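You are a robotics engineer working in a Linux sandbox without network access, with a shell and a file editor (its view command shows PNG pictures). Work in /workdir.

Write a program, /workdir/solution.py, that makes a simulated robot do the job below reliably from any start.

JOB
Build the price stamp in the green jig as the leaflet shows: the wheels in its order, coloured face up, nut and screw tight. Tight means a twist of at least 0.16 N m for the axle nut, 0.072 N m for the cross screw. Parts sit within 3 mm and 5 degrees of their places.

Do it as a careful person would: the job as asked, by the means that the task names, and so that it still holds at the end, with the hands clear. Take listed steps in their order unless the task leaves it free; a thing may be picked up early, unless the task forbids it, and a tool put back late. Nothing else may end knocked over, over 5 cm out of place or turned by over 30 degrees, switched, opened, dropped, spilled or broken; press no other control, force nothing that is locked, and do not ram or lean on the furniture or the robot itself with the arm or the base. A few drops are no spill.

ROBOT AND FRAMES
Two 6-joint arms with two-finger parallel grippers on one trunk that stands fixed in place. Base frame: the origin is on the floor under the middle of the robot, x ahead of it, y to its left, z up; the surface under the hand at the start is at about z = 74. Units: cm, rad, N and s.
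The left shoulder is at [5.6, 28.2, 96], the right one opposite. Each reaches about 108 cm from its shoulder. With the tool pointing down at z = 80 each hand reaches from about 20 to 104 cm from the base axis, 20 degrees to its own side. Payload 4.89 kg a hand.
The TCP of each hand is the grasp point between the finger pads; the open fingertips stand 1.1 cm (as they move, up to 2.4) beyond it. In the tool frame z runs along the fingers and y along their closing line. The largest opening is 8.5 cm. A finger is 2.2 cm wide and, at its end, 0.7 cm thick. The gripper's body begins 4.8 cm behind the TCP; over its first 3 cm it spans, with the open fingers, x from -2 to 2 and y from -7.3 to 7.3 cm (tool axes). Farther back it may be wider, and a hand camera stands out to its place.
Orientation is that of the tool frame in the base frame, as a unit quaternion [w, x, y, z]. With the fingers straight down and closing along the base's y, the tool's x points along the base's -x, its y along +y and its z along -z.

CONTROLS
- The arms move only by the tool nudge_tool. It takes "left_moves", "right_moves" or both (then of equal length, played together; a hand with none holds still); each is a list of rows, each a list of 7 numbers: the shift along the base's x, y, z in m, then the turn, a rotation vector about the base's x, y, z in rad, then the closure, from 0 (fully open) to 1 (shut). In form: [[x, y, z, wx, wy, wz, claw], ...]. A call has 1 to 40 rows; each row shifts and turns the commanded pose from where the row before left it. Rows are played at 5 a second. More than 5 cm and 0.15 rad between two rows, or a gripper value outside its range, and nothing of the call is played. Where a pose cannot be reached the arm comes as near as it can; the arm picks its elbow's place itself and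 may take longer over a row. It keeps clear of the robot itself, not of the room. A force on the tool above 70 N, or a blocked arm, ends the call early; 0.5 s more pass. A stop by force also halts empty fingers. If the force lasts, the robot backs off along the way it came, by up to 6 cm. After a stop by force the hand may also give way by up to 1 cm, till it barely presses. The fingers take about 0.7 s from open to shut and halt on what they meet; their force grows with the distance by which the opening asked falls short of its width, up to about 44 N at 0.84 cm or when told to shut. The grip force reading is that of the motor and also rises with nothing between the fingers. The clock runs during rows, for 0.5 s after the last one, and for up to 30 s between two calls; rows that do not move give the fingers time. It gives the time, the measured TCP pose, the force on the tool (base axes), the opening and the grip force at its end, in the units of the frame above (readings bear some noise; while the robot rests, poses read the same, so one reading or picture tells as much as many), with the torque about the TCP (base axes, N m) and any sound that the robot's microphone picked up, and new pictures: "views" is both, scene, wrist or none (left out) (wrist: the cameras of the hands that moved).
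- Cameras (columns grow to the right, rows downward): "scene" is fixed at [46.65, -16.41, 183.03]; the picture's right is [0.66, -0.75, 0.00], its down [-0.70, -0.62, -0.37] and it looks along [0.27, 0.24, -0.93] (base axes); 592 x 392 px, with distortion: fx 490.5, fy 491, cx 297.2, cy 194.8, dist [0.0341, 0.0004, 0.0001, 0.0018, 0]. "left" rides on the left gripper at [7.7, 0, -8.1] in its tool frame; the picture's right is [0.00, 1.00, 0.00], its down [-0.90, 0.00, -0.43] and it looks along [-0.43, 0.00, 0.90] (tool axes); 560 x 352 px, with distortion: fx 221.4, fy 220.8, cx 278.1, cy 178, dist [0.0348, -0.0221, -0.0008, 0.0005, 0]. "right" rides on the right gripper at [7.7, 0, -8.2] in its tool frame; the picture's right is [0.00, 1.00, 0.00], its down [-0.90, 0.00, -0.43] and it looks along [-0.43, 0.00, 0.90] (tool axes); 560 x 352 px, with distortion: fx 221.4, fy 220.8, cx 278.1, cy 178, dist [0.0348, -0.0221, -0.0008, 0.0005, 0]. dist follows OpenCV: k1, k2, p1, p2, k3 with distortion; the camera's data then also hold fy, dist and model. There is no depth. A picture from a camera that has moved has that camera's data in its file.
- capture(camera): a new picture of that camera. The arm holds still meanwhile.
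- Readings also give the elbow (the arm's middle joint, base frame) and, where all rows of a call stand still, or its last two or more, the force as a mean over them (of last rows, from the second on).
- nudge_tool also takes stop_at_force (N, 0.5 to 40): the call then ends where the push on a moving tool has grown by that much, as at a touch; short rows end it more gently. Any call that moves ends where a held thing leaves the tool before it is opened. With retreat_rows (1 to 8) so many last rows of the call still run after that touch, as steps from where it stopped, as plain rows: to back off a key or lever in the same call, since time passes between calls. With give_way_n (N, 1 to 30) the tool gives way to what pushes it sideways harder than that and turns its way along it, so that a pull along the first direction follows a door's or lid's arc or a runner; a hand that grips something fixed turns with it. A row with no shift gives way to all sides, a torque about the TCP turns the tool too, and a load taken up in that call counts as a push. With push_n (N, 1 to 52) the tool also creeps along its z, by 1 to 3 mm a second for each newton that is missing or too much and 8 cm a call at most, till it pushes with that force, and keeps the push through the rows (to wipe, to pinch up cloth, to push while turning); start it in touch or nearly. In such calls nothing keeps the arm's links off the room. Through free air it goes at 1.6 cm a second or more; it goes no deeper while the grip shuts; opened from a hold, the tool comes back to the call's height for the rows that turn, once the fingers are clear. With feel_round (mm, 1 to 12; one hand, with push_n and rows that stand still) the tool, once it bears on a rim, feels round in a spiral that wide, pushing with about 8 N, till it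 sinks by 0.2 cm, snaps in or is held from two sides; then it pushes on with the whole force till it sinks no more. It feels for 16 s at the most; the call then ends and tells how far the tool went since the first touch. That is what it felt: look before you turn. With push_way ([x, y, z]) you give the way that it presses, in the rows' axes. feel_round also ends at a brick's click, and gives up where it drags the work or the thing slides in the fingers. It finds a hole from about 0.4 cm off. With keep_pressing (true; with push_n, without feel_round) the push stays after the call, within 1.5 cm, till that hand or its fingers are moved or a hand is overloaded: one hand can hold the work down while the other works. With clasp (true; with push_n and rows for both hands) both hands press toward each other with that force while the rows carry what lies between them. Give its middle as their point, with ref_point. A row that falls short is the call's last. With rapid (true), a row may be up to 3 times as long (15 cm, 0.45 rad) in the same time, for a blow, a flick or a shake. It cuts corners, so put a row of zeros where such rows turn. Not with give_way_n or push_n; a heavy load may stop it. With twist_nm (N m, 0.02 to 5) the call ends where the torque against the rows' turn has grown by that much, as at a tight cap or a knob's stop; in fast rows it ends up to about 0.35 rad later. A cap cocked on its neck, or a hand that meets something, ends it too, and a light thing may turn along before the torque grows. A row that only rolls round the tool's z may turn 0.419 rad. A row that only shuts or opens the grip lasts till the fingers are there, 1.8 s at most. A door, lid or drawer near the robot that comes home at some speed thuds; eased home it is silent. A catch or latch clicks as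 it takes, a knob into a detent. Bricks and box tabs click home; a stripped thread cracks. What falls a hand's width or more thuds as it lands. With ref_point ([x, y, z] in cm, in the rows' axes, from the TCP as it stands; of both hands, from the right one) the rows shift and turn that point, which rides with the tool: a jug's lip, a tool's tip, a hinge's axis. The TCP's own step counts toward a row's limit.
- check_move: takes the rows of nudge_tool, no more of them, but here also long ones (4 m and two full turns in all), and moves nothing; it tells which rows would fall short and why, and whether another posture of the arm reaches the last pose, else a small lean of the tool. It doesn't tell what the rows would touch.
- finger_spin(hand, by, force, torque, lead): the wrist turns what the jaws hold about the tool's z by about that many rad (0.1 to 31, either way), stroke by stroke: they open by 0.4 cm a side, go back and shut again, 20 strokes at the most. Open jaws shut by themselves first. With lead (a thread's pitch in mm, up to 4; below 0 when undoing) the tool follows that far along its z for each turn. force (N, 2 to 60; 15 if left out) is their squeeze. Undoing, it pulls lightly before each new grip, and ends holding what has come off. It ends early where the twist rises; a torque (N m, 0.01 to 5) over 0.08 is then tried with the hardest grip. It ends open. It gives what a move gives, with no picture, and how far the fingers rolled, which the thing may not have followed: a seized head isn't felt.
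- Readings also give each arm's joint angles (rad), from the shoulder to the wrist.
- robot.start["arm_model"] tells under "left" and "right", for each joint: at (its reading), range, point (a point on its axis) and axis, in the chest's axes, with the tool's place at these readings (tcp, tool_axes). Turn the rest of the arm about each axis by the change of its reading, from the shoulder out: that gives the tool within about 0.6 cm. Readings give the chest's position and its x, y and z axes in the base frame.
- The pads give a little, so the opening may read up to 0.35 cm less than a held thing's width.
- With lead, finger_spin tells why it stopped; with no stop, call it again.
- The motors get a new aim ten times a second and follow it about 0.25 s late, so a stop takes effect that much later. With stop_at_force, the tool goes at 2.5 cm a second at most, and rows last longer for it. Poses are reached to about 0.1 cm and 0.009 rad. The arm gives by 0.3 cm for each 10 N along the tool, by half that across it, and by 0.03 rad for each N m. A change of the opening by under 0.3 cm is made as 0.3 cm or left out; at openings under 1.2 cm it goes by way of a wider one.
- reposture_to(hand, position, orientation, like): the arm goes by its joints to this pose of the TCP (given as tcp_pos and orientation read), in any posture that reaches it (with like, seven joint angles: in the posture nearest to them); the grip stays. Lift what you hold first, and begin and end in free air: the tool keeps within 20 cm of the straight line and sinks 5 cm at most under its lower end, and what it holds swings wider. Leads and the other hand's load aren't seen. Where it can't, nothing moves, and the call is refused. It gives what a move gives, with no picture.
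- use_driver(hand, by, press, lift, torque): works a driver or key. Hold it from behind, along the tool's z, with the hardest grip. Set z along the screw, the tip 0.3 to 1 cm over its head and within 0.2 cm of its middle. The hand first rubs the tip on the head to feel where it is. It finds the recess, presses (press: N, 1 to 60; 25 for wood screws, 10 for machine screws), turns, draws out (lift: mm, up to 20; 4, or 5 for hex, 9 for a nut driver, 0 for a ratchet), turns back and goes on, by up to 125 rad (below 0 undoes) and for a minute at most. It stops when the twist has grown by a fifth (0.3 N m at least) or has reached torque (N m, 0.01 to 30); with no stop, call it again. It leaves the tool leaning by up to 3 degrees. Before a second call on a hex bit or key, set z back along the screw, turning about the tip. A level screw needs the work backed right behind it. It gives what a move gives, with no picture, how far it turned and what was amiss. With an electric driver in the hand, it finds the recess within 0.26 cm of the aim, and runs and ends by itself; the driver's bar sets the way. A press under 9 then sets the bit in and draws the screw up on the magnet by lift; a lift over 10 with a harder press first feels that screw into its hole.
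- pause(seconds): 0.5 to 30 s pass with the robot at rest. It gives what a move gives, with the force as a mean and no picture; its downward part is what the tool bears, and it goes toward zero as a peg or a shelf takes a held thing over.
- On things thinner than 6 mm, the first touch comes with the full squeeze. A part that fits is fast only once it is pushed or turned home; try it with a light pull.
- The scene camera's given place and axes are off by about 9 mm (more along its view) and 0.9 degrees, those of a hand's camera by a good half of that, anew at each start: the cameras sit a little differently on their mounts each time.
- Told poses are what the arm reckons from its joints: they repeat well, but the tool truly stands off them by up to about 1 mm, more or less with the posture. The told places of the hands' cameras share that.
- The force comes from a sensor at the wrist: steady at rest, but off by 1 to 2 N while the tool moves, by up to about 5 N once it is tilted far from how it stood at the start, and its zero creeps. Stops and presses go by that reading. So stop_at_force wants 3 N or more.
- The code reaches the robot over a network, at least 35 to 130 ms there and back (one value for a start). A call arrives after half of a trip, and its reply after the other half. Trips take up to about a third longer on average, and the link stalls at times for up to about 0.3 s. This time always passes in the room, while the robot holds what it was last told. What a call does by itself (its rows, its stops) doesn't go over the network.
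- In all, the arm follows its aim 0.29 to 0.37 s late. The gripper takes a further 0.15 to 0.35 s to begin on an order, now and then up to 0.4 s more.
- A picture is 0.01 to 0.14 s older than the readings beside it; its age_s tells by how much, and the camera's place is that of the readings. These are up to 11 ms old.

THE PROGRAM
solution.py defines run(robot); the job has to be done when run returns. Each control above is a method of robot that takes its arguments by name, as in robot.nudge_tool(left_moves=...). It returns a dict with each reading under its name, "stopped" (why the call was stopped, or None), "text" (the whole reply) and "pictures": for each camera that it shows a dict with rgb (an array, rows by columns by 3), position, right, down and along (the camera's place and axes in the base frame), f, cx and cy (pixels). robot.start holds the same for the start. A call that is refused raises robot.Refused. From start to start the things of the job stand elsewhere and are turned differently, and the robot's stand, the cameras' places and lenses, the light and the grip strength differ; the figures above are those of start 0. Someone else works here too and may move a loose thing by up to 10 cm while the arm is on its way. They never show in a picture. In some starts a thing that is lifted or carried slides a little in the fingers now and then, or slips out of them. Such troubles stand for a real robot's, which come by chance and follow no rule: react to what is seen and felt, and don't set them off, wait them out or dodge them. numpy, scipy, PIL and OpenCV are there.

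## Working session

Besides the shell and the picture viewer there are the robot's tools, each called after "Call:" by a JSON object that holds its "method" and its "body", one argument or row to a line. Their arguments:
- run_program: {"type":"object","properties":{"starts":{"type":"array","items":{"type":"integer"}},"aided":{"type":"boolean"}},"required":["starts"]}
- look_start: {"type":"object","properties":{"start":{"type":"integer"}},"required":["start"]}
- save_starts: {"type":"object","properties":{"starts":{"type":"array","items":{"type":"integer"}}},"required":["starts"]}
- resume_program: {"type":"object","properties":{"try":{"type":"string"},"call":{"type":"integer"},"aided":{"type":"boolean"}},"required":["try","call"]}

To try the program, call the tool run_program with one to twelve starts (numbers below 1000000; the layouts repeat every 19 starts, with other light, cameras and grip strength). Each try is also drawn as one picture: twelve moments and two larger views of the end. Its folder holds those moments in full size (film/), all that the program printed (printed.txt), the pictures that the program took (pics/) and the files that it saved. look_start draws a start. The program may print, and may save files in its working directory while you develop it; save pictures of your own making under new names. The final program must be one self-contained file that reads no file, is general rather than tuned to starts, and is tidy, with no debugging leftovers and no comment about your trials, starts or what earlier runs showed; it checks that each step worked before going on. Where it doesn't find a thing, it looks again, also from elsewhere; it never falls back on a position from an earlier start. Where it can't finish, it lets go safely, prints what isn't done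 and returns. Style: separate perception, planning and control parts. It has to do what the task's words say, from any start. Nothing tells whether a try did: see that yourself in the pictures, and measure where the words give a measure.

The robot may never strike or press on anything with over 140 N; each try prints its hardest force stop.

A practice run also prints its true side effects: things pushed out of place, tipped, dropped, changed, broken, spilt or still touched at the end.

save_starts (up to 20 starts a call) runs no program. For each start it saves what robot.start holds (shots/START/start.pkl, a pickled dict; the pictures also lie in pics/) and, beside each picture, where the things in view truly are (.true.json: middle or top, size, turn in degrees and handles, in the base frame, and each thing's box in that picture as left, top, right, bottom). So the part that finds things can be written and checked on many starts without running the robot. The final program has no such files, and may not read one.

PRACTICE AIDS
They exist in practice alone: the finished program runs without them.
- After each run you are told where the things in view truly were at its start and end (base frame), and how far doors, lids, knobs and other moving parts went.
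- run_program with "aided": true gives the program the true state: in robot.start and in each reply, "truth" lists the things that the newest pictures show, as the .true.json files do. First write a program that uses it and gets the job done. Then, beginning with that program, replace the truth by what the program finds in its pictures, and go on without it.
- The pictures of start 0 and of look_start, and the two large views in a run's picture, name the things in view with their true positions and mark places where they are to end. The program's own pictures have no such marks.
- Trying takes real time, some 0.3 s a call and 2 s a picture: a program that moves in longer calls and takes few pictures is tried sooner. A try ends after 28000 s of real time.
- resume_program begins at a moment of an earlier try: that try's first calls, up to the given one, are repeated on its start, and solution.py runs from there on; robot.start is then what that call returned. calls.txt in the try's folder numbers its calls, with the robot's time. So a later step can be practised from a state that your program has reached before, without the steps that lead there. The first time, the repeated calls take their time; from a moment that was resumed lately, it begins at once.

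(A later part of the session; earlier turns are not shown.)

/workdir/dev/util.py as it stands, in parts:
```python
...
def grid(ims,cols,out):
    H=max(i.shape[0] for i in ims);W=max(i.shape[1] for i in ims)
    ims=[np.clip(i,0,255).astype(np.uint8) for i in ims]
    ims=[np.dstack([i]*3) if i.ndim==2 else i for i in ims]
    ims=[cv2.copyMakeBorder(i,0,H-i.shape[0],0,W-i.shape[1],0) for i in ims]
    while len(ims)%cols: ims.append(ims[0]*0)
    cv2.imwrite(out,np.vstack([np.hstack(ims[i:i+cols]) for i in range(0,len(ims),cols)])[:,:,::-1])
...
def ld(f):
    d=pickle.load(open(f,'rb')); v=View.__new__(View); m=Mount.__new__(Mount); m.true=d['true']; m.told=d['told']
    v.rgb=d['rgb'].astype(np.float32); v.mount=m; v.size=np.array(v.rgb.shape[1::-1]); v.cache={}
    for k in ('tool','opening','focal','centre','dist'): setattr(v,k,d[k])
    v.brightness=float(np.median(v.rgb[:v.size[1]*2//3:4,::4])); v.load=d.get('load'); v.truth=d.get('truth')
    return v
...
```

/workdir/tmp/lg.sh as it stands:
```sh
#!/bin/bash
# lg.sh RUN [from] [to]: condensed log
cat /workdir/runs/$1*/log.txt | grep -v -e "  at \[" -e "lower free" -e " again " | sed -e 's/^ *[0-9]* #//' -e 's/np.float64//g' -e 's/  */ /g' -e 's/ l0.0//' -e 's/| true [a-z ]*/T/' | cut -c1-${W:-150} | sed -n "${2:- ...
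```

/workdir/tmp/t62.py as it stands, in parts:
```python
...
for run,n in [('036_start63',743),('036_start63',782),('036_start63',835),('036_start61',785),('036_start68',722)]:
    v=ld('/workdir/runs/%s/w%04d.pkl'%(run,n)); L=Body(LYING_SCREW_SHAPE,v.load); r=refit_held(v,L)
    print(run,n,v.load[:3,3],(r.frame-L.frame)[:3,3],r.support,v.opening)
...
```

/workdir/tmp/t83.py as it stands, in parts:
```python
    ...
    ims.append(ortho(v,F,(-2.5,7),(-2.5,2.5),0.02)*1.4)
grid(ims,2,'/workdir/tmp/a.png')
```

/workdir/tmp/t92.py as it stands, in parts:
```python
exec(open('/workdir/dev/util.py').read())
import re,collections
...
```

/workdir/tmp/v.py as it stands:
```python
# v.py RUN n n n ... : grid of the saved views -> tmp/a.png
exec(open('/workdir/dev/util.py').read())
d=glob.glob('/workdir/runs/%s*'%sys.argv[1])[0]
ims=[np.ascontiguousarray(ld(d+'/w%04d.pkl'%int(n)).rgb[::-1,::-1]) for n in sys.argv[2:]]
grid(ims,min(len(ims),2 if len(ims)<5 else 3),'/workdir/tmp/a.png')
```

```bash
cd /workdir; seg(){ W=175 tmp/lg.sh $1 | awk -v a=$2 -v b=$3 '$1>=a && $1<=b' | grep -v -e "^[0-9]* STEP"; echo; }; seg 047_start4 175 200; seg 047_start5 571 590; seg 047_start6 175 190; seg 047_start8 504 520; seg 047_start9 200 260;  seg 047_start9 434 475; python3 tmp/v.py 047_start5 575 577; cp tmp/a.png tmp/b.png; ls runs/047_start4/w017[5-9]* runs/047_start4/w018[0-3]* runs/047_start5/w057* runs/047_start6/w017[5-9]* runs/047_start6/w018* runs/047_start8/w050[4-9]* runs/047_start8/w051[0-2]*
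```

```text
175 DROP red wheel [ 2.58 3.52 11.51]
176 TEXT heard: thud
182 leads red wheel Wheel 2 [([77.0, 7.0], 0.0)] 0s
182 leads red wheel Upset 2 [([73.0, 5.0], 0.5), ([70.0, 1.0], 0.49), ([84.0, 19.0], 0.3), ([68.0, 18.0], 0.21)] 19s
186 seen red wheel 2 [71.23 4.56 83.86] y-54.9 l89.2 z [0.84 0.54 0.01] s0.41 [184, 186] T[74.8, 6.2, 79.2] y-90.0 l0
186 leads red wheel Wheel 1 [] 0s
190 seen red wheel 2 [70.4 -0.8 75.8] y-44.7 l80.8 z [ 0.99 -0.02 0.16] s0.03 [188, 190] T[74.8, 1.1, 78.5] y-90.0 l0
190 leads red wheel Wheel 1 [([68.0, -26.0], 0.24)] 0s
190 leads red wheel Wheel 12 [([67.0, -26.0], 0.09), ([68.0, -25.0], 0.04), ([77.0, 7.0], 0.0), ([69.0, -30.0], 0.0)] 2s

571 DROP blue wheel hover [ 3.02 0.11 10.48]
578 leads blue wheel Wheel 2 [([76.0, 8.0], 0.07), ([69.0, 5.0], 0.0)] 0s
578 leads blue wheel Upset 2 [([75.0, 3.0], 0.33), ([71.0, 5.0], 0.31), ([71.0, 5.0], 0.29), ([74.0, 1.0], 0.22)] 23s
582 seen blue wheel 2 [73.95 3.47 75.57] y-173.6 l84.7 z [-0.97 -0.22 0.09] s0.14 [580, 582] T[69.9, 1.1, 78.5] y-90.0 l0
582 leads blue wheel Wheel 1 [] 0s
582 leads blue wheel Wheel 12 [([69.0, 5.0], 0.0)] 3s

175 DROP red wheel hover [ 2.9 0.1 10.56]
182 leads red wheel Wheel 2 [([59.0, -33.0], 0.25), ([68.0, 5.0], 0.17), ([70.0, 1.0], 0.07), ([64.0, -0.0], 0.0)] 1s
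182 leads red wheel Upset 2 [([67.0, 4.0], 0.32), ([54.0, 14.0], 0.26), ([65.0, 1.0], 0.25), ([55.0, 15.0], 0.25)] 18s
182 leads red wheel Wheel 12 [([59.0, -32.0], 0.08), ([59.0, -30.0], 0.06), ([64.0, -0.0], 0.0), ([60.0, -36.0], 0.0)] 3s

504 DROP axle nut [ 4.55 0.17 11.74]
511 leads axle nut Disc 2 [([73.0, -1.0], 0.57), ([46.0, 21.0], 0.46), ([64.0, -2.0], 0.0)] 0s
515 seen axle nut 2 [74.98 -2.33 74.61] y152.3 l88.4 z [-0.89 0.46 0.03] s0.43 [513, 515] T[73.7, -1.7, 74.4] y87.0 l0
515 leads axle nut Disc 1 [([72.0, -2.0], 0.66)] 0s
519 seen axle nut 2 [72.95 -1.67 74.5 ] y52.1 z [-0. 0. 1.] s0.41 [517, 519] T[73.7, -1.7, 74.4] y87.0 l0

200 DROP cover plate [-0.35 0.94 11.23]
207 leads cover plate Plate 2 [([72.0, -6.0], 0.97), ([64.0, 17.0], 0.42), ([67.0, 15.0], 0.41), ([83.0, 25.0], 0.39)] 3s
211 seen cover plate 1 [71.92 -4.12 74.5 ] y-89.6 z [-0. -0. 1.] s0.74 [209, 211] T[74.8, -4.0, 78.5] y-89.0 l0
211 grasp right [71.93 -6.42 75.97] h0 t0 w 7.6 STAGE leeway -0.35 4540 4.0s
221 lower touch [71.93 -6.48 76.38] over last 0.41 op 8.53
226 seen cover plate 1 [71.92 -4.09 74.5 ] y-89.7 z [-0. 0. 1.] s0.73 [224, 226] T[74.8, -4.0, 78.5] y-89.0 l0
226 grasp right [71.93 -6.26 77.11] h90 t18 w 3.0 STAGE leeway -0.40 4513 3.5s
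230 PRINT cover plate: the right arm was held up on its way; trying again
236 seen cover plate 1 [71.94 -3.94 74.5 ] y-90.0 z [-0. -0. 1.] s0.72 [234, 236] T[74.9, -4.0, 78.5] y-88.0 l0
236 grasp right [71.94 -6.12 77.11] h90 t18 w 3.0 STAGE leeway -0.40 4552 3.1s
240 PRINT cover plate: the right arm was held up on its way; trying again
246 seen cover plate 1 [71.92 -4.47 74.5 ] y-89.2 z [-0. -0. 1.] s0.68 [244, 246] T[75.0, -4.0, 78.5] y-86.0 l0
246 grasp right [71.99 -9.44 77.04] h91 t10 w 3.0 STAGE leeway -0.37 4495 2.8s
250 PRINT cover plate: the right arm was held up on its way; trying again
256 seen cover plate 1 [72.28 -4.39 74. ] y-90.6 z [ 0. -0. 1.] s0.00 [254, 256] T[75.1, -4.0, 78.5] y-86.0 l0
256 leads cover plate Plate 1 [([66.0, -16.0], 0.53), ([82.0, -19.0], 0.36), ([74.0, -13.0], 0.3), ([82.0, -19.0], 0.26)] 0s
260 leads cover plate Plate 2 [([67.0, 14.0], 0.4), ([75.0, 4.0], 0.39), ([83.0, 31.0], 0.37), ([72.0, -6.0], 0.37)] 2s

434 DROP axle nut [ 8.13 -2.5 11.7 ]
435 TEXT heard: thud
441 leads axle nut Disc 2 [([72.0, -5.0], 0.87), ([72.0, -5.0], 0.87), ([58.0, 5.0], 0.3)] 1s
445 seen axle nut 2 [72.33 -4.64 74.95] y20.7 z [-0. -0. 1.] s0.85 [443, 445] T[72.3, -4.7, 75.7] y122.0 l0
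445 grasp right [72.33 -4.64 77.62] h36 t0 w 2.78 direct leeway -0.38 4463 8.5s
449 PRINT axle nut: the right arm was held up on its way; trying again
455 seen axle nut 2 [72.32 -4.63 74.95] y30.6 z [-0. -0. 1.] s0.81 [453, 455] T[72.3, -4.7, 75.7] y122.0 l0
455 grasp right [72.32 -4.63 77.62] h16 t0 w 2.78 direct leeway -0.39 4531 9.1s
462 lower touch [72.34 -4.64 79.29] over last 1.67 op 3.92
469 seen axle nut 2 [72.34 -4.63 74.95] y56.1 z [-0. -0. 1.] s0.85 [467, 469] T[72.3, -4.7, 75.7] y122.0 l0
469 grasp right [72.34 -4.63 77.62] h56 t0 w 2.78 direct leeway -0.38 4477 8.1s
473 PRINT axle nut: the right arm was held up on its way; trying again

runs/047_start4/w0180.pkl
runs/047_start4/w0182.pkl
runs/047_start5/w0576.pkl
runs/047_start5/w0578.pkl
runs/047_start6/w0180.pkl
runs/047_start6/w0182.pkl
runs/047_start6/w0184.pkl
runs/047_start6/w0186.pkl
runs/047_start6/w0188.pkl
runs/047_start8/w0509.pkl
runs/047_start8/w0511.pklTraceback (most recent call last):
  File "/workdir/tmp/v.py", line 4, in <module>
    ims=[np.ascontiguousarray(ld(d+'/w%04d.pkl'%int(n)).rgb[::-1,::-1]) for n in sys.argv[2:]]
                              ~~^^^^^^^^^^^^^^^^^^^^^^^
  File "<string>", line 42, in ld
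FileNotFoundError: [Errno 2] No such file or directory: '/workdir/runs/047_start5/w0575.pkl'
ls: cannot access 'runs/047_start4/w017[5-9]*': No such file or directory
ls: cannot access 'runs/047_start6/w017[5-9]*': No such file or directory
```

```bash
cd /workdir; cat > tmp/v2.py <<'E'
# v2.py RUN:n ... : grid of saved views (cropped centre, enlarged) -> tmp/a.png
exec(open('/workdir/dev/util.py').read())
ims=[]
for a in sys.argv[1:]:
    r,n=a.split(':'); v=ld('/workdir/runs/%s/w%04d.pkl'%(r,int(n)))
    im=np.ascontiguousarray((v.rgb*140/v.brightness)[::-1,::-1][40:300,130:430]); im=cv2.resize(im,None,fx=1.3,fy=1.3,interpolation=cv2.INTER_CUBIC)
    im=np.clip(im,0,255).astype(np.uint8); cv2.putText(im,a[4:],(5,330),0,0.5,(255,255,0),1); ims.append(im)
grid(ims,min(len(ims),4),'/workdir/tmp/a.png')
E
python3 tmp/v2.py 047_start4:180 047_start4:182 047_start5:576 047_start5:578 047_start6:180 047_start6:182 047_start8:509 047_start8:511 047_start5:736 047_start9:209 047_start10:248 047_start7:163; ls runs/047_start10/w048*
```

```text
runs/047_start10/w0485.pkl
runs/047_start10/w0487.pkl
runs/047_start10/w0489.pkl
```

View /workdir/tmp/a.png

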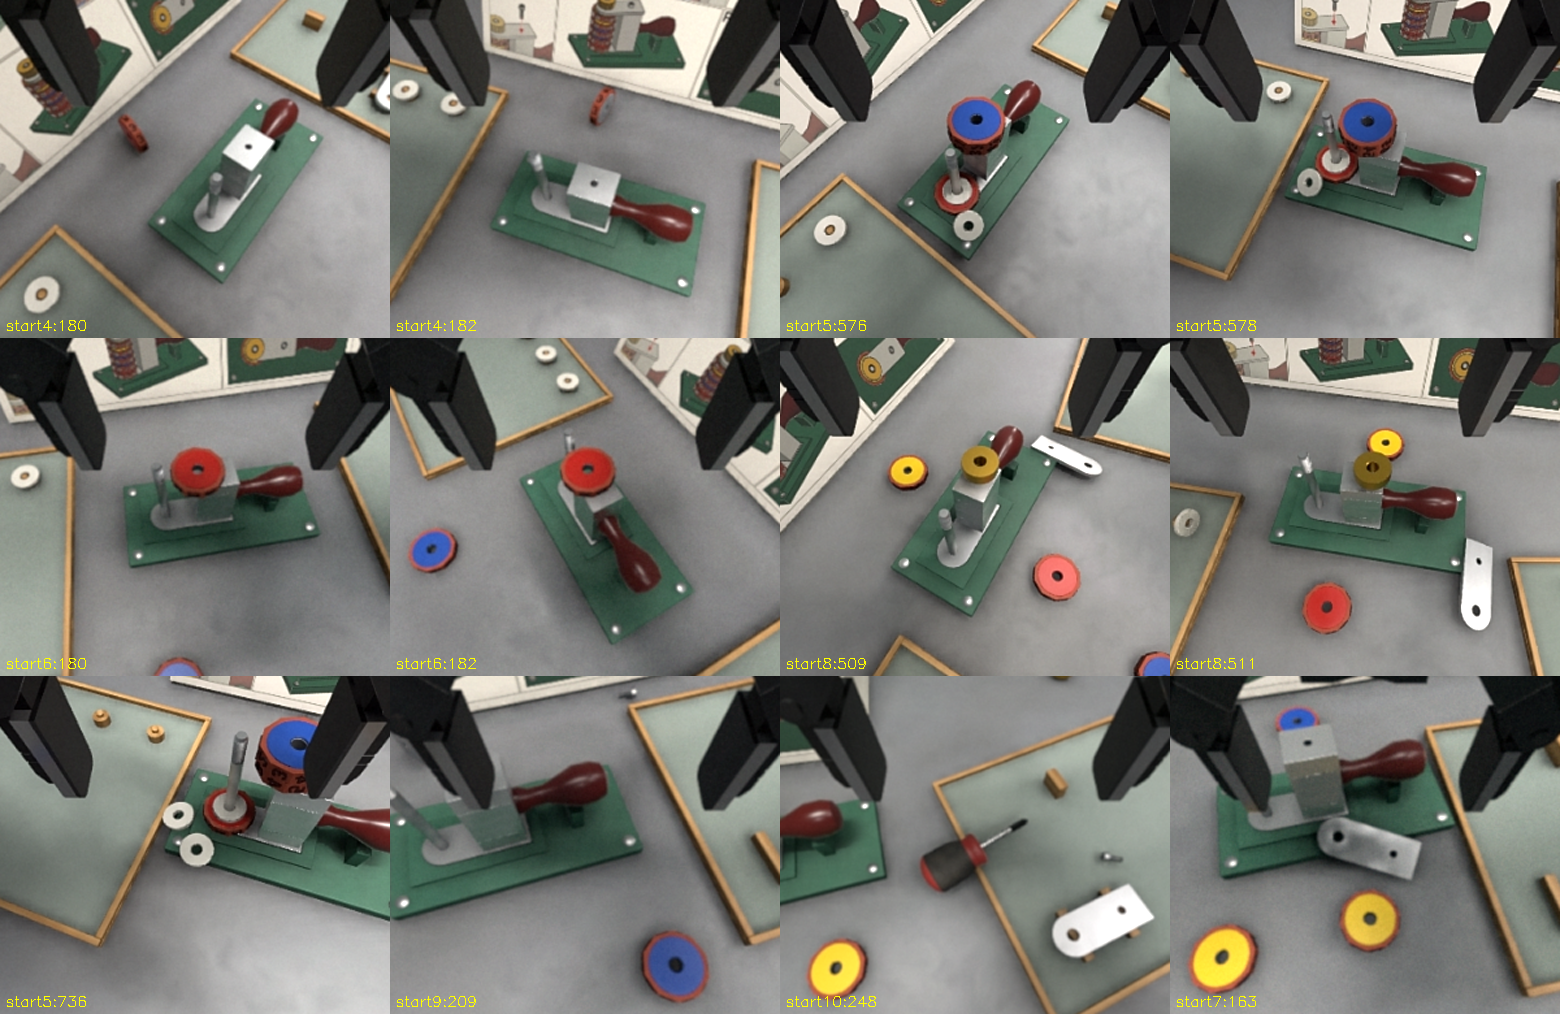

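```bash
cd /workdir; ls dev tmp | head -200; wc -l dev/p*.py; cat dev/mk.sh
```

```text
dev:
explib.py
mk.sh
p0_geometry.py
p1_camera.py
p2_solids.py
p3_models.py
p4_fitting.py
p5_finding.py
p5z_parts.py
p6_kinematics.py
p7_planning.py
p8_arm.py
p9_control.py
sub.py
util.py
view.py
xlib.py

tmp:
_all.py
a.png
b.png
bak1
bak2
bak3
bak4
c1.py
cal.pkl
dbg.py
dl.sh
drop.py
e1.py
e10.py
e11.py
e12.py
e13.py
e2.py
e20.py
e21.py
e3.py
e4.py
e5.py
e6.py
e7.py
e8.py
e9.py
ed.py
ed1.py
ed2.py
ed3.py
ed4.py
ed5.py
ed6.py
ed7.py
ed8.py
leaf.pkl
lg.sh
m0.pkl
m0.png
m1.png
m2.png
m5.pkl
m6.pkl
meas.py
o0.txt
o1
o1.txt
o2
p.py
p5z_old.py
res.py
rs.sh
screws.pkl
solution_046.py
st.py
t1.py
t10.py
t11.py
t12.py
t13.py
t14.py
t15.py
t16.py
t17.py
t18.py
t19.py
t2.py
t20.py
t21.py
t22.py
t23.py
t24.py
t25.py
t26.py
t3.py
t30.py
t31.py
t32.py
t33.py
t34.py
t35.py
t36.py
t37.py
t38.py
t39.py
t4.py
t40.py
t41.py
t42.py
t5.py
t50.py
t51.py
t52.py
t53.py
t54.py
t55.py
t56.py
t57.py
t58.py
t6.py
t60.py
t61.py
t62.py
t63.py
t64.py
t65.py
t66.py
t7.py
t70.py
t71.py
t72.py
t73.py
t8.py
t80.py
t81.py
t82.py
t83.py
t84.py
t85.py
t86.py
t87.py
t88.py
t9.py
t90.py
t91.py
t92.py
v.py
v2.py
w.py
who.py
who_.py
    90 dev/p0_geometry.py
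    84 dev/p1_camera.py
   129 dev/p2_solids.py
    87 dev/p3_models.py
   207 dev/p4_fitting.py
   172 dev/p5_finding.py
   458 dev/p5z_parts.py
    77 dev/p6_kinematics.py
   412 dev/p7_planning.py
   148 dev/p8_arm.py
   523 dev/p9_control.py
  2387 total
#!/bin/bash
# mk.sh tail.py : parts + an experiment -> solution.py
cd /workdir; cat dev/p[0-9]*_*.py "$@" > solution.py; python3 -c "import ast;ast.parse(open('/workdir/solution.py').read())"
```

```bash
cd /workdir; cat dev/p5z_parts.py
```

```text
# ======================================================================================
# Perception: the loose parts
# ======================================================================================

class Kind:
    """A kind of part: its model, how it may lie, and how it shows in pictures."""
    floors = (0.0, TRAY_FLOOR)
    at_rest, anchor = np.eye(4), np.zeros(3)
    spread = (0.5, 0.5, 0.5, 0, 0, 0.2)
    reach, distance, least_support = 0.8, 22.0, 0.55
    measures = (shift_scores,)
    upright = None  # for a thing that lies but is used standing: its standing model, in its lying frame

    def __init__(self, name, shape, upsets=()):
        self.name, self.shape = name, shape
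        self.upset = Upset(self, upsets) if upsets else None

    def sightings(self, view, blockers):
        """Scored rough poses of the anchor of what might be such a part."""
        raise NotImplementedError

    def seed(self, frame):
        return level_pose((*apply(frame, self.anchor)[:2], TABLE + self.floors[0]), yaw_of(frame))

    def rests(self, seed):
        """The poses worth trying for a rough one."""
        return [stepped(seed, [0, 0, 0, 0, 0, turn]) for turn in (-0.1, 0, 0.1)]

    def floors_at(self, views, seed, blockers):
        """The heights over the table on which the part may rest there."""
        return (*self.floors, *shelves_at(seed[:3, 3], blockers))

    def likeness(self, views, frame, blockers):
        """How well the colours suit the part, from 0 to 1."""
        return 1.0

    def upset_likeness(self, views, frame, blockers):
        """The same for any attitude."""
        return self.likeness(views, frame, blockers)

    def refit(self, views, frame, blockers, spread=None):
        body = fit(views, self.shape, frame, spread or self.spread, blockers=blockers)
        body.support *= self.likeness(views, body.frame, blockers) * (body.points[:, 2].min() > TABLE - 0.8)
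        return body

    def examine(self, views, seed, blockers):
        """The part's best fit near a rough pose; its support tells whether it is there."""
        heights = np.array(self.floors_at(views, seed, blockers)) - self.floors[0]
        shifts = shift_grid(self.reach, self.reach / 4, heights)
        guesses = best_guesses(views, self.shape, self.rests(seed), shifts, 2, blockers, measures=self.measures)
        return max((self.refit(views, guess, blockers) for guess in guesses), key=lambda body: body.support)

    def grounded(self, views, frame, blockers):
        """The fit with the part on the nearest of its floors, unless it clearly lies on something else."""
        floors = (*self.floors, *shelves_at(frame[:3, 3], blockers))
        gap = min((TABLE + floor - frame[2, 3] for floor in floors), key=abs)
        if abs(gap) > 0.3:
            return self.refit(views, frame, blockers)
        return self.refit(views, shifted(frame, EZ * gap), blockers, (0.5, 0.5, 0, 0, 0, 0.2))

    def still_at(self, view, part, blockers):
        """Whether a later view shows the part where it was found."""
        again = fit([view], part.shape, part.frame, (0.1, 0.1, 0.02, 0, 0, 0.02), blockers=blockers)
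        return again.support > 0.35 and norm(again.middle - part.middle) < 0.35


class Upset(Kind):
    """A kind of part as it lies when a fall has left it in a wrong attitude."""
    spread = (0.5, 0.5, 0.5, 0.15, 0.15, 0.15)

    def __init__(self, kind, attitudes):
        super().__init__(kind.name, kind.shape)
        self.likeness, self.reach, self.measures = kind.upset_likeness, kind.reach, kind.measures
        self.anchor = kind.anchor if kind.anchor.any() else Body(kind.shape, np.eye(4)).middle
        self.lies = [shifted(lie, apply(lie, self.anchor) * (-1, -1, 0)) for lie in map(kind.shape.on_floor, attitudes)]

    @staticmethod
    def turned_round(lie, place):
        return [level_pose((*place[:2], TABLE), turn) @ lie for turn in np.radians(np.arange(0, 360, 10))]

    def sightings(self, view, blockers):
        """Its outline is tried in every pose all over the middle of the picture."""
        seen, shifts = [], shift_grid(4.8, 0.4)
        for tile in shift_grid(9.6, 9.6) + view.on_plane(view.centre, TABLE):
            scores = np.max([shift_scores(view, self.shape, frame, shifts, all_but_jig(blockers), 1.6)
                             for lie in self.lies for frame in self.turned_round(lie, tile)], 0)
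            peaks = (scores >= ndimage.maximum_filter(scores.reshape(25, 25), 7).ravel()) & (scores > 0.2)
            seen += [(score, pose(tile + shift)) for score, shift in zip(scores[peaks], shifts[peaks])]
        return seen

    def examine(self, views, seed, blockers):
        shifts, guesses = shift_grid(self.reach, self.reach / 4, self.floors_at(views, seed, blockers)), []
        for lie in self.lies:
            frames = self.turned_round(lie, seed[:3, 3])
            guesses += best_guesses(views, self.shape, frames, shifts, 3, blockers, measures=self.measures)
        return max((self.refit(views, guess, blockers) for guess in guesses), key=lambda body: body.support)

    def grounded(self, views, frame, blockers):
        return self.refit(views, frame, blockers)


def colours_at(views, points, blockers):
    """The colours that the views show at the points, and how bright these are for their pictures."""
    found = [sample(view.rgb, view.project(points))[in_sight(view, points, blockers)] for view in views]
    return np.vstack(found), np.concatenate([rgb.max(1) / view.brightness for rgb, view in zip(found, views)])


def all_but_jig(blockers):
    """Coloured parts can be made out even where they lie on the jig."""
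    return [body for body in blockers if body.shape is not JIG_SHAPE]


def shelves_at(place, blockers):
    """The heights over the table of the jig's and the stamp's flat tops at that place, or just beside it."""
    heights = []
    for body in blockers:
        x, y, _ = apply(inverse(body.frame), place)
        if body.shape in SHELVES and lean_of(body.frame) < 0.05 and body.shape.solids[0].depth((x, y, 0.2)) > -1.2:
            heights += [body.frame[2, 3] + top - TABLE for top in SHELVES[body.shape]]
    return heights


def mean_or_zero(values):
    return float(np.mean(values)) if len(values) else 0.0


class Plate(Kind):
    """A bare metal part, known by its outline alone."""
    least_support = 0.68

    def __init__(self, name, shape, floors, upsets=()):
        super().__init__(name, shape, upsets)
        self.floors = floors

    def sightings(self, view, blockers):
        plan = Plan(view, TABLE + self.floors[0] + PLATE, 0.28, blockers)
        return [(score, shifted(frame, -EZ * PLATE))
                for score, frame in plan.outlines(self.shape, PLATE, 0.2, np.radians(np.arange(0, 360, 7.5)))]

    def likeness(self, views, frame, blockers):
        """The jig's empty pocket has the same outline, but is green."""
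        rgb, _ = colours_at(views, apply(frame, at_height(circle(1) * (3, 1) + (2.3, 0), PLATE)), blockers)
        return min(1.0, 1.5 - 1.5 * mean_or_zero(tinted(rgb, "green")))

    def upset_likeness(self, views, frame, blockers):
        rgb, _ = colours_at(views, apply(frame, np.linspace(0, AXLE, 18)[:, None] * EZ), blockers)
        return mean_or_zero(to_hsv(rgb)[1] < 0.22)


class Disc(Kind):
    """A round part with a face of one colour."""

    def __init__(self, name, shape, tint, radius, upsets=()):
        super().__init__(name, shape, upsets)
        self.tint, self.radius, self.height = tint, radius, shape.corners[:, 2].max()

    def match(self, rgb, brightness):
        return tinted(rgb, self.tint) * (np.clip(5 * (brightness - 0.7), 0, 1) if self.tint == "red" else 1)

    def sightings(self, view, blockers):
        plan = Plan(view, TABLE + self.floors[0] + self.height, 0.2, all_but_jig(blockers))
        match = self.match(plan.rgb, plan.rgb.max(2) / view.brightness)
        seen = plan.patches(match, lambda x, y: np.hypot(x, y) - self.radius, self.radius, 0.3)
        return [(score, shifted(frame, -EZ * self.height)) for score, frame in seen]

    def rests(self, seed):
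        return [stepped(seed, [0, 0, 0, 0, 0, turn]) for turn in (0, 0.2, 0.4)]

    def face_and_ground(self, views, frame, blockers):
        """The colours on a ring on the face, and on one round the part."""
        return [colours_at(views, apply(frame, at_height(circle(radius), z)), blockers)
                for radius, z in ((self.radius / 2 + 0.25, self.height), (self.radius + 0.8, self.height / 2))]

    def likeness(self, views, frame, blockers):
        face, ground = (mean_or_zero(self.match(*colours)) for colours in self.face_and_ground(views, frame, blockers))
        return float(np.clip(1.4 * (face - ground), 0, 1))

    def match_side(self, rgb, is_face):
        return tinted(rgb, self.tint)

    def upset_likeness(self, views, frame, blockers):
        shares, weights = [0.0], [1e-6]
        for view in views:
            facing = unit(apply(inverse(frame), view.eye))[2]
            ring = at_height(circle(self.radius / 2 + 0.25), self.height * (facing > 0))
            rgb, _ = colours_at([view], apply(frame, ring), blockers)
            if len(rgb):
                shares.append(np.mean(self.match_side(rgb, facing > 0)))
                weights.append(facing ** 2)
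        return min(1.0, 1.4 * np.average(shares, weights=weights))


class Wheel(Disc):
    """Only its face is coloured; its back is grey."""

    def match_side(self, rgb, is_face):
        return tinted(rgb, self.tint) if is_face else to_hsv(rgb)[1] < 0.22


class Spacer(Disc):
    """A white ring, brighter than all round it."""
    floors = (PEG_TOP, TRAY_FLOOR, 0.0)

    def match(self, rgb, brightness):
        return np.clip(4 * (brightness - 1.05), 0, 1) * (to_hsv(rgb)[1] < 0.2)

    def likeness(self, views, frame, blockers):
        shares = []
        for view in views:
            face, ground = self.face_and_ground([view], frame, blockers)
            if len(face[1]) and len(ground[1]):
                darker = np.mean(ground[1] < 0.92 * np.median(face[1]))
                shares.append(min(1.0, 1.3 * np.mean(self.match(*face))) * min(1.0, 1.1 * darker) ** 2)
        return mean_or_zero(shares)


class HandleBlock(Kind):
    """The block rests on its edge and its knob, or flat where something props the knob."""
    at_rest = pose((0, 0, 0.49), ON_KNOB)
    spread = (0.5, 0.5, 0.5, 0.05, 0.15, 0.15)
    floors = (0.0,)
    reach, anchor = 1.2, np.array([5.6, 0, 3.08])

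    @staticmethod
    def match(rgb, brightness):
        return tinted(rgb, "maroon") * np.clip(5 * (1.25 - brightness), 0, 1)

    def sightings(self, view, blockers):
        plan = Plan(view, TABLE + 2.0, 0.3, all_but_jig(blockers))
        match = self.match(plan.rgb, plan.rgb.max(2) / view.brightness)
        return plan.patches(match, lambda x, y: 1.3 * (np.hypot(x / 2.2, y / 1.3) - 1), 3.0, 0.35,
                            np.radians(np.arange(0, 180, 15)))

    def rests(self, seed):
        frames = []
        for turn, lean in itertools.product(range(0, 360, 12), (6, 17)):
            axes = seed[:3, :3] @ rot(EZ * rad(turn)) @ rot(EY * rad(lean))
            frames.append(pose((*(seed[:3, 3] - axes @ self.anchor)[:2], TABLE + 1.6 * math.sin(rad(lean))), axes))
        return frames

    def likeness(self, views, frame, blockers):
        knob = apply(frame, shift_grid(0.6, 0.3) + self.anchor + (0.6, 0, 0))
        maroon = min(1.0, 1.5 * mean_or_zero(self.match(*colours_at(views, knob, blockers))))
        return maroon * (1 - 0.25 * self.reversal(views, frame, blockers))

    @staticmethod
    def reversal(views, frame, blockers):
        """How clearly the ends are swapped, from 0 to 1: the top has one hole, and the bottom has two."""
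        signs = []
        for view, (z, outward) in itertools.product(views, ((BLOCK, 1), (0.0, -1))):
            spots = apply(frame, shift_grid(0.2, 0.1) + np.array([(x, 0, z) for x in (0, -0.8, 0.8)])[:, None])
            facing = outward * unit(view.eye - spots[0, 0]) @ frame[:3, 2]
            if facing > 0.3 and in_sight(view, spots[:, 0], blockers).all():
                middle, *sides = np.log(sample(view.rgb, view.project(spots)).mean(2).min(1) + 10)
                signs.append(outward * (middle - max(sides)))
        return float(np.clip(5 * mean_or_zero(signs), 0, 1))

    def grounded(self, views, frame, blockers):
        return self.refit(views, frame, blockers)


class Screw(Kind):
    """The screw lies on its head's rim and its tip, a small grey speck on a plain ground."""
    reach, distance, least_support = 0.6, 17.5, 0.45
    measures = (shift_scores, detail_scores)
    upright = Body(SCREW_SHAPE, SCREW_AT_REST)

    def sightings(self, view, blockers):
        plan = Plan(view, TABLE + 0.55, 0.12, blockers)
        smooth = cv2.GaussianBlur(plan.rgb, (0, 0), 1.0)
        shade = np.log(smooth.mean(2) + 10)
        rods = [np.uint8((abs(y) < 0.07) & (abs(x) < 1.6))
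                for x, y in (plan.cells(1.6, yaw) for yaw in np.radians(np.arange(0, 180, 15)))]
        # Whatever a rod longer than the screw fits into is ground, rim or tool.
        floor = np.max([cv2.morphologyEx(shade, cv2.MORPH_OPEN, rod) for rod in rods], 0)
        ceiling = np.min([cv2.morphologyEx(shade, cv2.MORPH_CLOSE, rod) for rod in rods], 0)
        match = np.where(coloured(smooth, 2), 0, np.minimum(ceiling - floor, 0.3))
        near_colour = cv2.GaussianBlur(np.float32(coloured(smooth, 2)), (0, 0), 4)
        seen = plan.patches(match * (1 - near_colour) ** 4, lambda x, y: np.hypot(x, y) - 0.8, 0.8, 0.03)
        return [(score, shifted(frame, -EZ * 0.55)) for score, frame in seen]

    def rests(self, seed):
        return [level_pose((*seed[:2, 3], TABLE), turn) for turn in np.radians(np.arange(0, 360, 15))]

    def floors_at(self, views, seed, blockers):
        """It is too small to tell its height by, but a tray's floor is greener than the table."""
        rgb, _ = colours_at(views, apply(seed, at_height(circle(1.4), 0)), blockers)
        pale = np.log(rgb[to_hsv(rgb)[1] < 0.25] + 5)
        if len(pale) < 8:
            return super().floors_at(views, seed, blockers)
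        return (TRAY_FLOOR,) if np.median(pale @ (-0.5, 1, -0.5)) > 0.032 else (0.0,)

    @staticmethod
    def glint(view, frame):
        """How much the brightest speck on the head stands out."""
        rgb = sample(view.rgb, view.project(apply(frame, shift_grid(1.2, 0.06) + (0.65, 0, 0.6)))).reshape(41, 41, 3)
        fine, coarse = (cv2.GaussianBlur(np.log(rgb.mean(2) + 10), (0, 0), blur) for blur in (1.1, 3.7))
        return np.where(coloured(cv2.GaussianBlur(rgb, (0, 0), 1.3), 2), 0, fine - coarse)[14:27, 14:27].max()

    def likeness(self, views, frame, blockers):
        """Bare steel with a glint on its head, and nothing but evenly shaded ground or wood close round it."""
        oval = circle(1.0) * (1.45, 1.0)
        around = apply(frame, at_height(oval, 0.33))
        along = apply(frame @ SCREW_AT_REST, np.outer(np.linspace(0.2, SCREW - 0.1, 9), EZ))
        shares = []
        for view in views:
            rgb, (steel, body) = sample(view.rgb, view.project(around)), colours_at([view], along, blockers)
            ground = in_sight(view, around, blockers) & (to_hsv(rgb)[1] < 0.22)
            if ground.sum() > 8 and len(body):
                shade, slope = np.log(rgb[ground].max(1) + 10), at_height(oval[ground], 1)
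                plain = np.mean(abs(slope @ np.linalg.lstsq(slope, shade, rcond=None)[0] - shade) < 0.18)
                bare = np.mean((to_hsv(steel)[1] < 0.2) & (steel.max(1) > 0.3 * np.exp(np.median(shade))))
                shares.append(plain ** 3 * bare * min(1.0, self.glint(view, frame) / 0.25))
        return min(1.0, 1.15 * mean_or_zero(shares))

    def upset_likeness(self, views, frame, blockers):
        steel, _ = colours_at(views, Body(self.shape, frame).points[::4], blockers)
        covered = np.mean([detail_scores(view, self.shape, frame, np.zeros((1, 3)), blockers) for view in views])
        return mean_or_zero(to_hsv(steel)[1] < 0.2) * min(1.0, 1.3 * covered)

    def refit(self, views, frame, blockers, spread=None):
        """Its edges are too faint to pull on, so the best pose close by is searched for."""
        turns = [stepped(frame, [0, 0, 0, 0, 0, turn]) for turn in (-0.14, -0.07, 0, 0.07, 0.14)]
        frame = best_guesses(views, self.shape, turns, shift_grid(0.16, 0.04), 1, blockers, measures=self.measures)[0]
        body = fit(views, self.shape, frame, (0,) * 6, blockers=blockers, reaches=(1.5,))
        covered = np.mean([detail_scores(view, self.shape, frame, np.zeros((1, 3)), blockers) for view in views])
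        body.support = (body.support + covered) / 2 * self.likeness(views, frame, blockers)
        return body

    def still_at(self, view, part, blockers):
        return super().still_at(view, part, blockers) or self.refit([view], part.frame, blockers).support > 0.35


class Screwdriver(Kind):
    """A stubby driver whose black handle has a red neck and a red end."""
    spread = (0.5, 0.5, 0.3, 0, 0.03, 0.15)
    reach, distance, least_support = 1.2, 24.0, 0.5
    anchor = np.array([2.0, 0, 1.6])
    upright = Body(DRIVER_SHAPE, DRIVER_AT_REST)

    def sightings(self, view, blockers):
        plan = Plan(view, TABLE + 2.4, 0.3, all_but_jig(blockers))
        red, black = tinted(plan.rgb, "red"), np.clip(4 - 5 * plan.rgb.max(2) / view.brightness, 0, 1)
        both = np.minimum(*(cv2.blur(np.float32(match), (21, 21)) for match in (red, black * (1 - red)))) > 0.04
        return plan.patches(np.maximum(red, black) * both, lambda x, y: np.maximum(abs(x) - 2.4, abs(y) - 1.6),
                            3.0, 0.35, np.radians(np.arange(0, 180, 15)))

    def rests(self, seed):
        return [level_pose((*seed[:2, 3], TABLE), yaw_of(seed) + turn) @ pose((-self.anchor[0], 0, 0))
                for turn in np.radians(np.arange(0, 360, 12))]

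    def likeness(self, views, frame, blockers):
        (neck, _), (_, grip) = (colours_at(views, apply(frame, shift_grid(0.3, 0.15) + (x, 0, z)), blockers)
                                for x, z in ((0.0, 2.65), (2.2, 3.3)))
        return min(1.0, 1.5 * mean_or_zero(tinted(neck, "red")), 1.5 * mean_or_zero(grip < 0.8))


AXLE_PLATE = Plate("axle plate", AXLE_SHAPE, (0.0, TRAY_FLOOR), [*ON_EDGE_AND_AXLE.values()])
HANDLE_BLOCK = HandleBlock("handle block", BLOCK_SHAPE, [*ON_SIDE.values(), ON_KNOB @ UPSIDE_DOWN, ON_BACK])
WHEELS = {tint: Wheel(f"{tint} wheel", WHEEL_SHAPE, tint, 1.73, [UPSIDE_DOWN, ON_RIM]) for tint in WHEEL_TINTS}
SPACER_RING = Spacer("spacer", SPACER_SHAPE, None, 1.3)
COVER_PLATE = Plate("cover plate", COVER_SHAPE, (PEG_TOP, TRAY_FLOOR, 0.0))
AXLE_NUT = Disc("axle nut", NUT_SHAPE, "brass", 1.4, [UPSIDE_DOWN, ON_RIM])
CROSS_SCREW = Screw("cross screw", LYING_SCREW_SHAPE, [ON_HEAD])
SCREWDRIVER = Screwdriver("screwdriver", LYING_DRIVER_SHAPE)


def confirmed(sightings):
    """The sightings, each with the scores of the best others at its place added."""
    scores = np.array([score for score, _ in sightings])
    places = np.array([frame[:2, 3] for _, frame in sightings])
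    return [(score + np.sort(scores[np.linalg.norm(places - frame[:2, 3], axis=1) < 0.9])[-4:].sum(), frame)
            for score, frame in sightings]


def candidates(kind, views, blockers, within, count=12, fall=None):
    """Fits at the places within the work area where the views suggest such a part, the likeliest first.
    One that has fallen from a pose is also sought straight below that, and on the jig."""
    masks, seeds = (blockers, []) if fall is None else (all_but_jig(blockers), [kind.seed(fall)])
    seen = [(score, frame) for view in views for score, frame in kind.sightings(view, masks) if within(frame[:3, 3])]
    bodies = []
    for seed in seeds + strongest(confirmed(seen), count):
        spots = seed[:3, 3] + np.outer([0, *np.add(shelves_at(seed[:3, 3], blockers), 0.2)], EZ)
        showing = [view for view in views if in_sight(view, spots, blockers).any()]
        nearest = sorted(showing, key=lambda view: norm(view.eye - seed[:3, 3]))[:3]
        if nearest:
            bodies.append(kind.examine(nearest, seed, blockers))
    return sorted(bodies, key=lambda body: -body.support)


def best_fit(kinds, views, frame, blockers):
    """The best fit near a pose, among the ways in which a part may lie."""
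    fits = (kind.grounded(views, kind.examine(views, kind.seed(frame), blockers).frame, blockers) for kind in kinds)
    return max(fits, key=lambda body: body.support)


def refit_held(view, load):
    """The held part's pose in the tool frame; it may have slid or swung between the pads."""
    if load.shape in (SCREW_SHAPE, LYING_SCREW_SHAPE):
        slides = np.array([(x, y, 0) for x in np.arange(-0.6, 0.62, 0.04) for y in np.arange(-0.12, 0.14, 0.04)])
        guess = best_guesses([view], load.shape, [view.tool @ load.frame], slides @ view.tool[:3, :3].T)[0]
        seen = fit([view], load.shape, inverse(view.tool) @ guess, (0.05, 0.05, 0, 0, 0, 0), held=True,
                   reaches=(1.5,) * 3)
        if load.shape is LYING_SCREW_SHAPE:
            # With its head toward the camera, this picture is no surer than those before the pick.
            seen.frame = (seen.frame + load.frame) / 2
        return seen
    steady = fit([view], load.shape, load.frame, (0.2, 0.2, 0.01, 0.01, 0.01, 0.03), held=True)
    if steady.support > 0.58:
        return steady
    pads = pose((0, 0, fingertip(view.opening) - 0.4))
    swung = [view.tool @ stepped(pads, [0, 0, 0, 0, angle, 0]) @ inverse(pads) @ load.frame
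             for angle in np.radians(np.arange(-24, 25, 6))]
    slides = np.array([(x, 0, z) for x in np.arange(-0.9, 1, 0.15) for z in np.arange(-0.3, 1.3, 0.15)])
    guesses = best_guesses([view], load.shape, swung, slides @ view.tool[:3, :3].T, 2)
    free = max((fit([view], load.shape, inverse(view.tool) @ guess, (0.2, 0.2, 0.2, 0.08, 0.08, 0.05), held=True)
                for guess in guesses), key=lambda body: body.support)
    between_pads = free.points[:, 2].min() < fingertip(view.opening) - 0.1
    return free if between_pads and free.support > steady.support + 0.1 else steady


def refit_placed(views, part, rise, blockers):
    """The pose of a part that was let go; it may have caught up to that far above its place, and lean."""
    spread = (0.2, 0.2, 0.2, 0.03, 0.03, 0.1)
    placed = fit(views, part.shape, part.frame, spread, blockers=blockers)
    if placed.support > 0.8:
        return placed
    frames = [stepped(part.frame, [0, 0, 0, x, y, 0]) for x in (-0.12, -0.06, 0, 0.06, 0.12) for y in (-0.06, 0, 0.06)]
    guesses = best_guesses(views, part.shape, frames, shift_grid(0.4, 0.2, np.arange(0, rise + 0.3, 0.2)), 3, blockers)
    caught = max((fit(views, part.shape, guess, spread, blockers=blockers) for guess in guesses),
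                 key=lambda body: body.support)
    return caught if caught.support > placed.support + 0.05 else placed


def felt_tray_under(part, touched):
    """Whether the fingertips have twice met a tray's floor beside a part that was thought to lie on the table."""
    felt = [tips[:, 2].min() - part.points[:, 2].min() for tips in touched[-2:]]
    return len(felt) == 2 and all(abs(height - TRAY_FLOOR) < 0.15 for height in felt)


def clutter_points(near_views, far_views, middle, blockers, reach=7.5, pitch=0.3):
    """Points over the table that look coloured or black in all near views and in most far ones."""
    points = shift_grid(reach, pitch, np.arange(0.6, 4.1, 1.3 * pitch)) + (*middle[:2], TABLE)
    hits, misses = np.zeros((2, len(points)))
    for view, weight in [*((view, 9) for view in near_views), *((view, 1) for view in far_views)]:
        if "solid" not in view.cache:
            _, saturation, value = to_hsv(cv2.GaussianBlur(view.rgb, (0, 0), 0.7))
            solid = (saturation * value / (value + 6) > 0.23) | (value < 0.33 * view.brightness)
            view.cache["solid"] = np.float32(solid)
        shown = in_sight(view, view.eye + 3 * (points - view.eye), blockers)
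        solid = sample(view.cache["solid"], view.project(points)) > 0.3
        hits, misses = hits + (shown & solid), misses + weight * (shown & ~solid)
        points, hits, misses = (values[misses < 3] for values in (points, hits, misses))
        if not len(points):
            break
    return points[(hits >= 2) & (hits > 3 * misses)]
```

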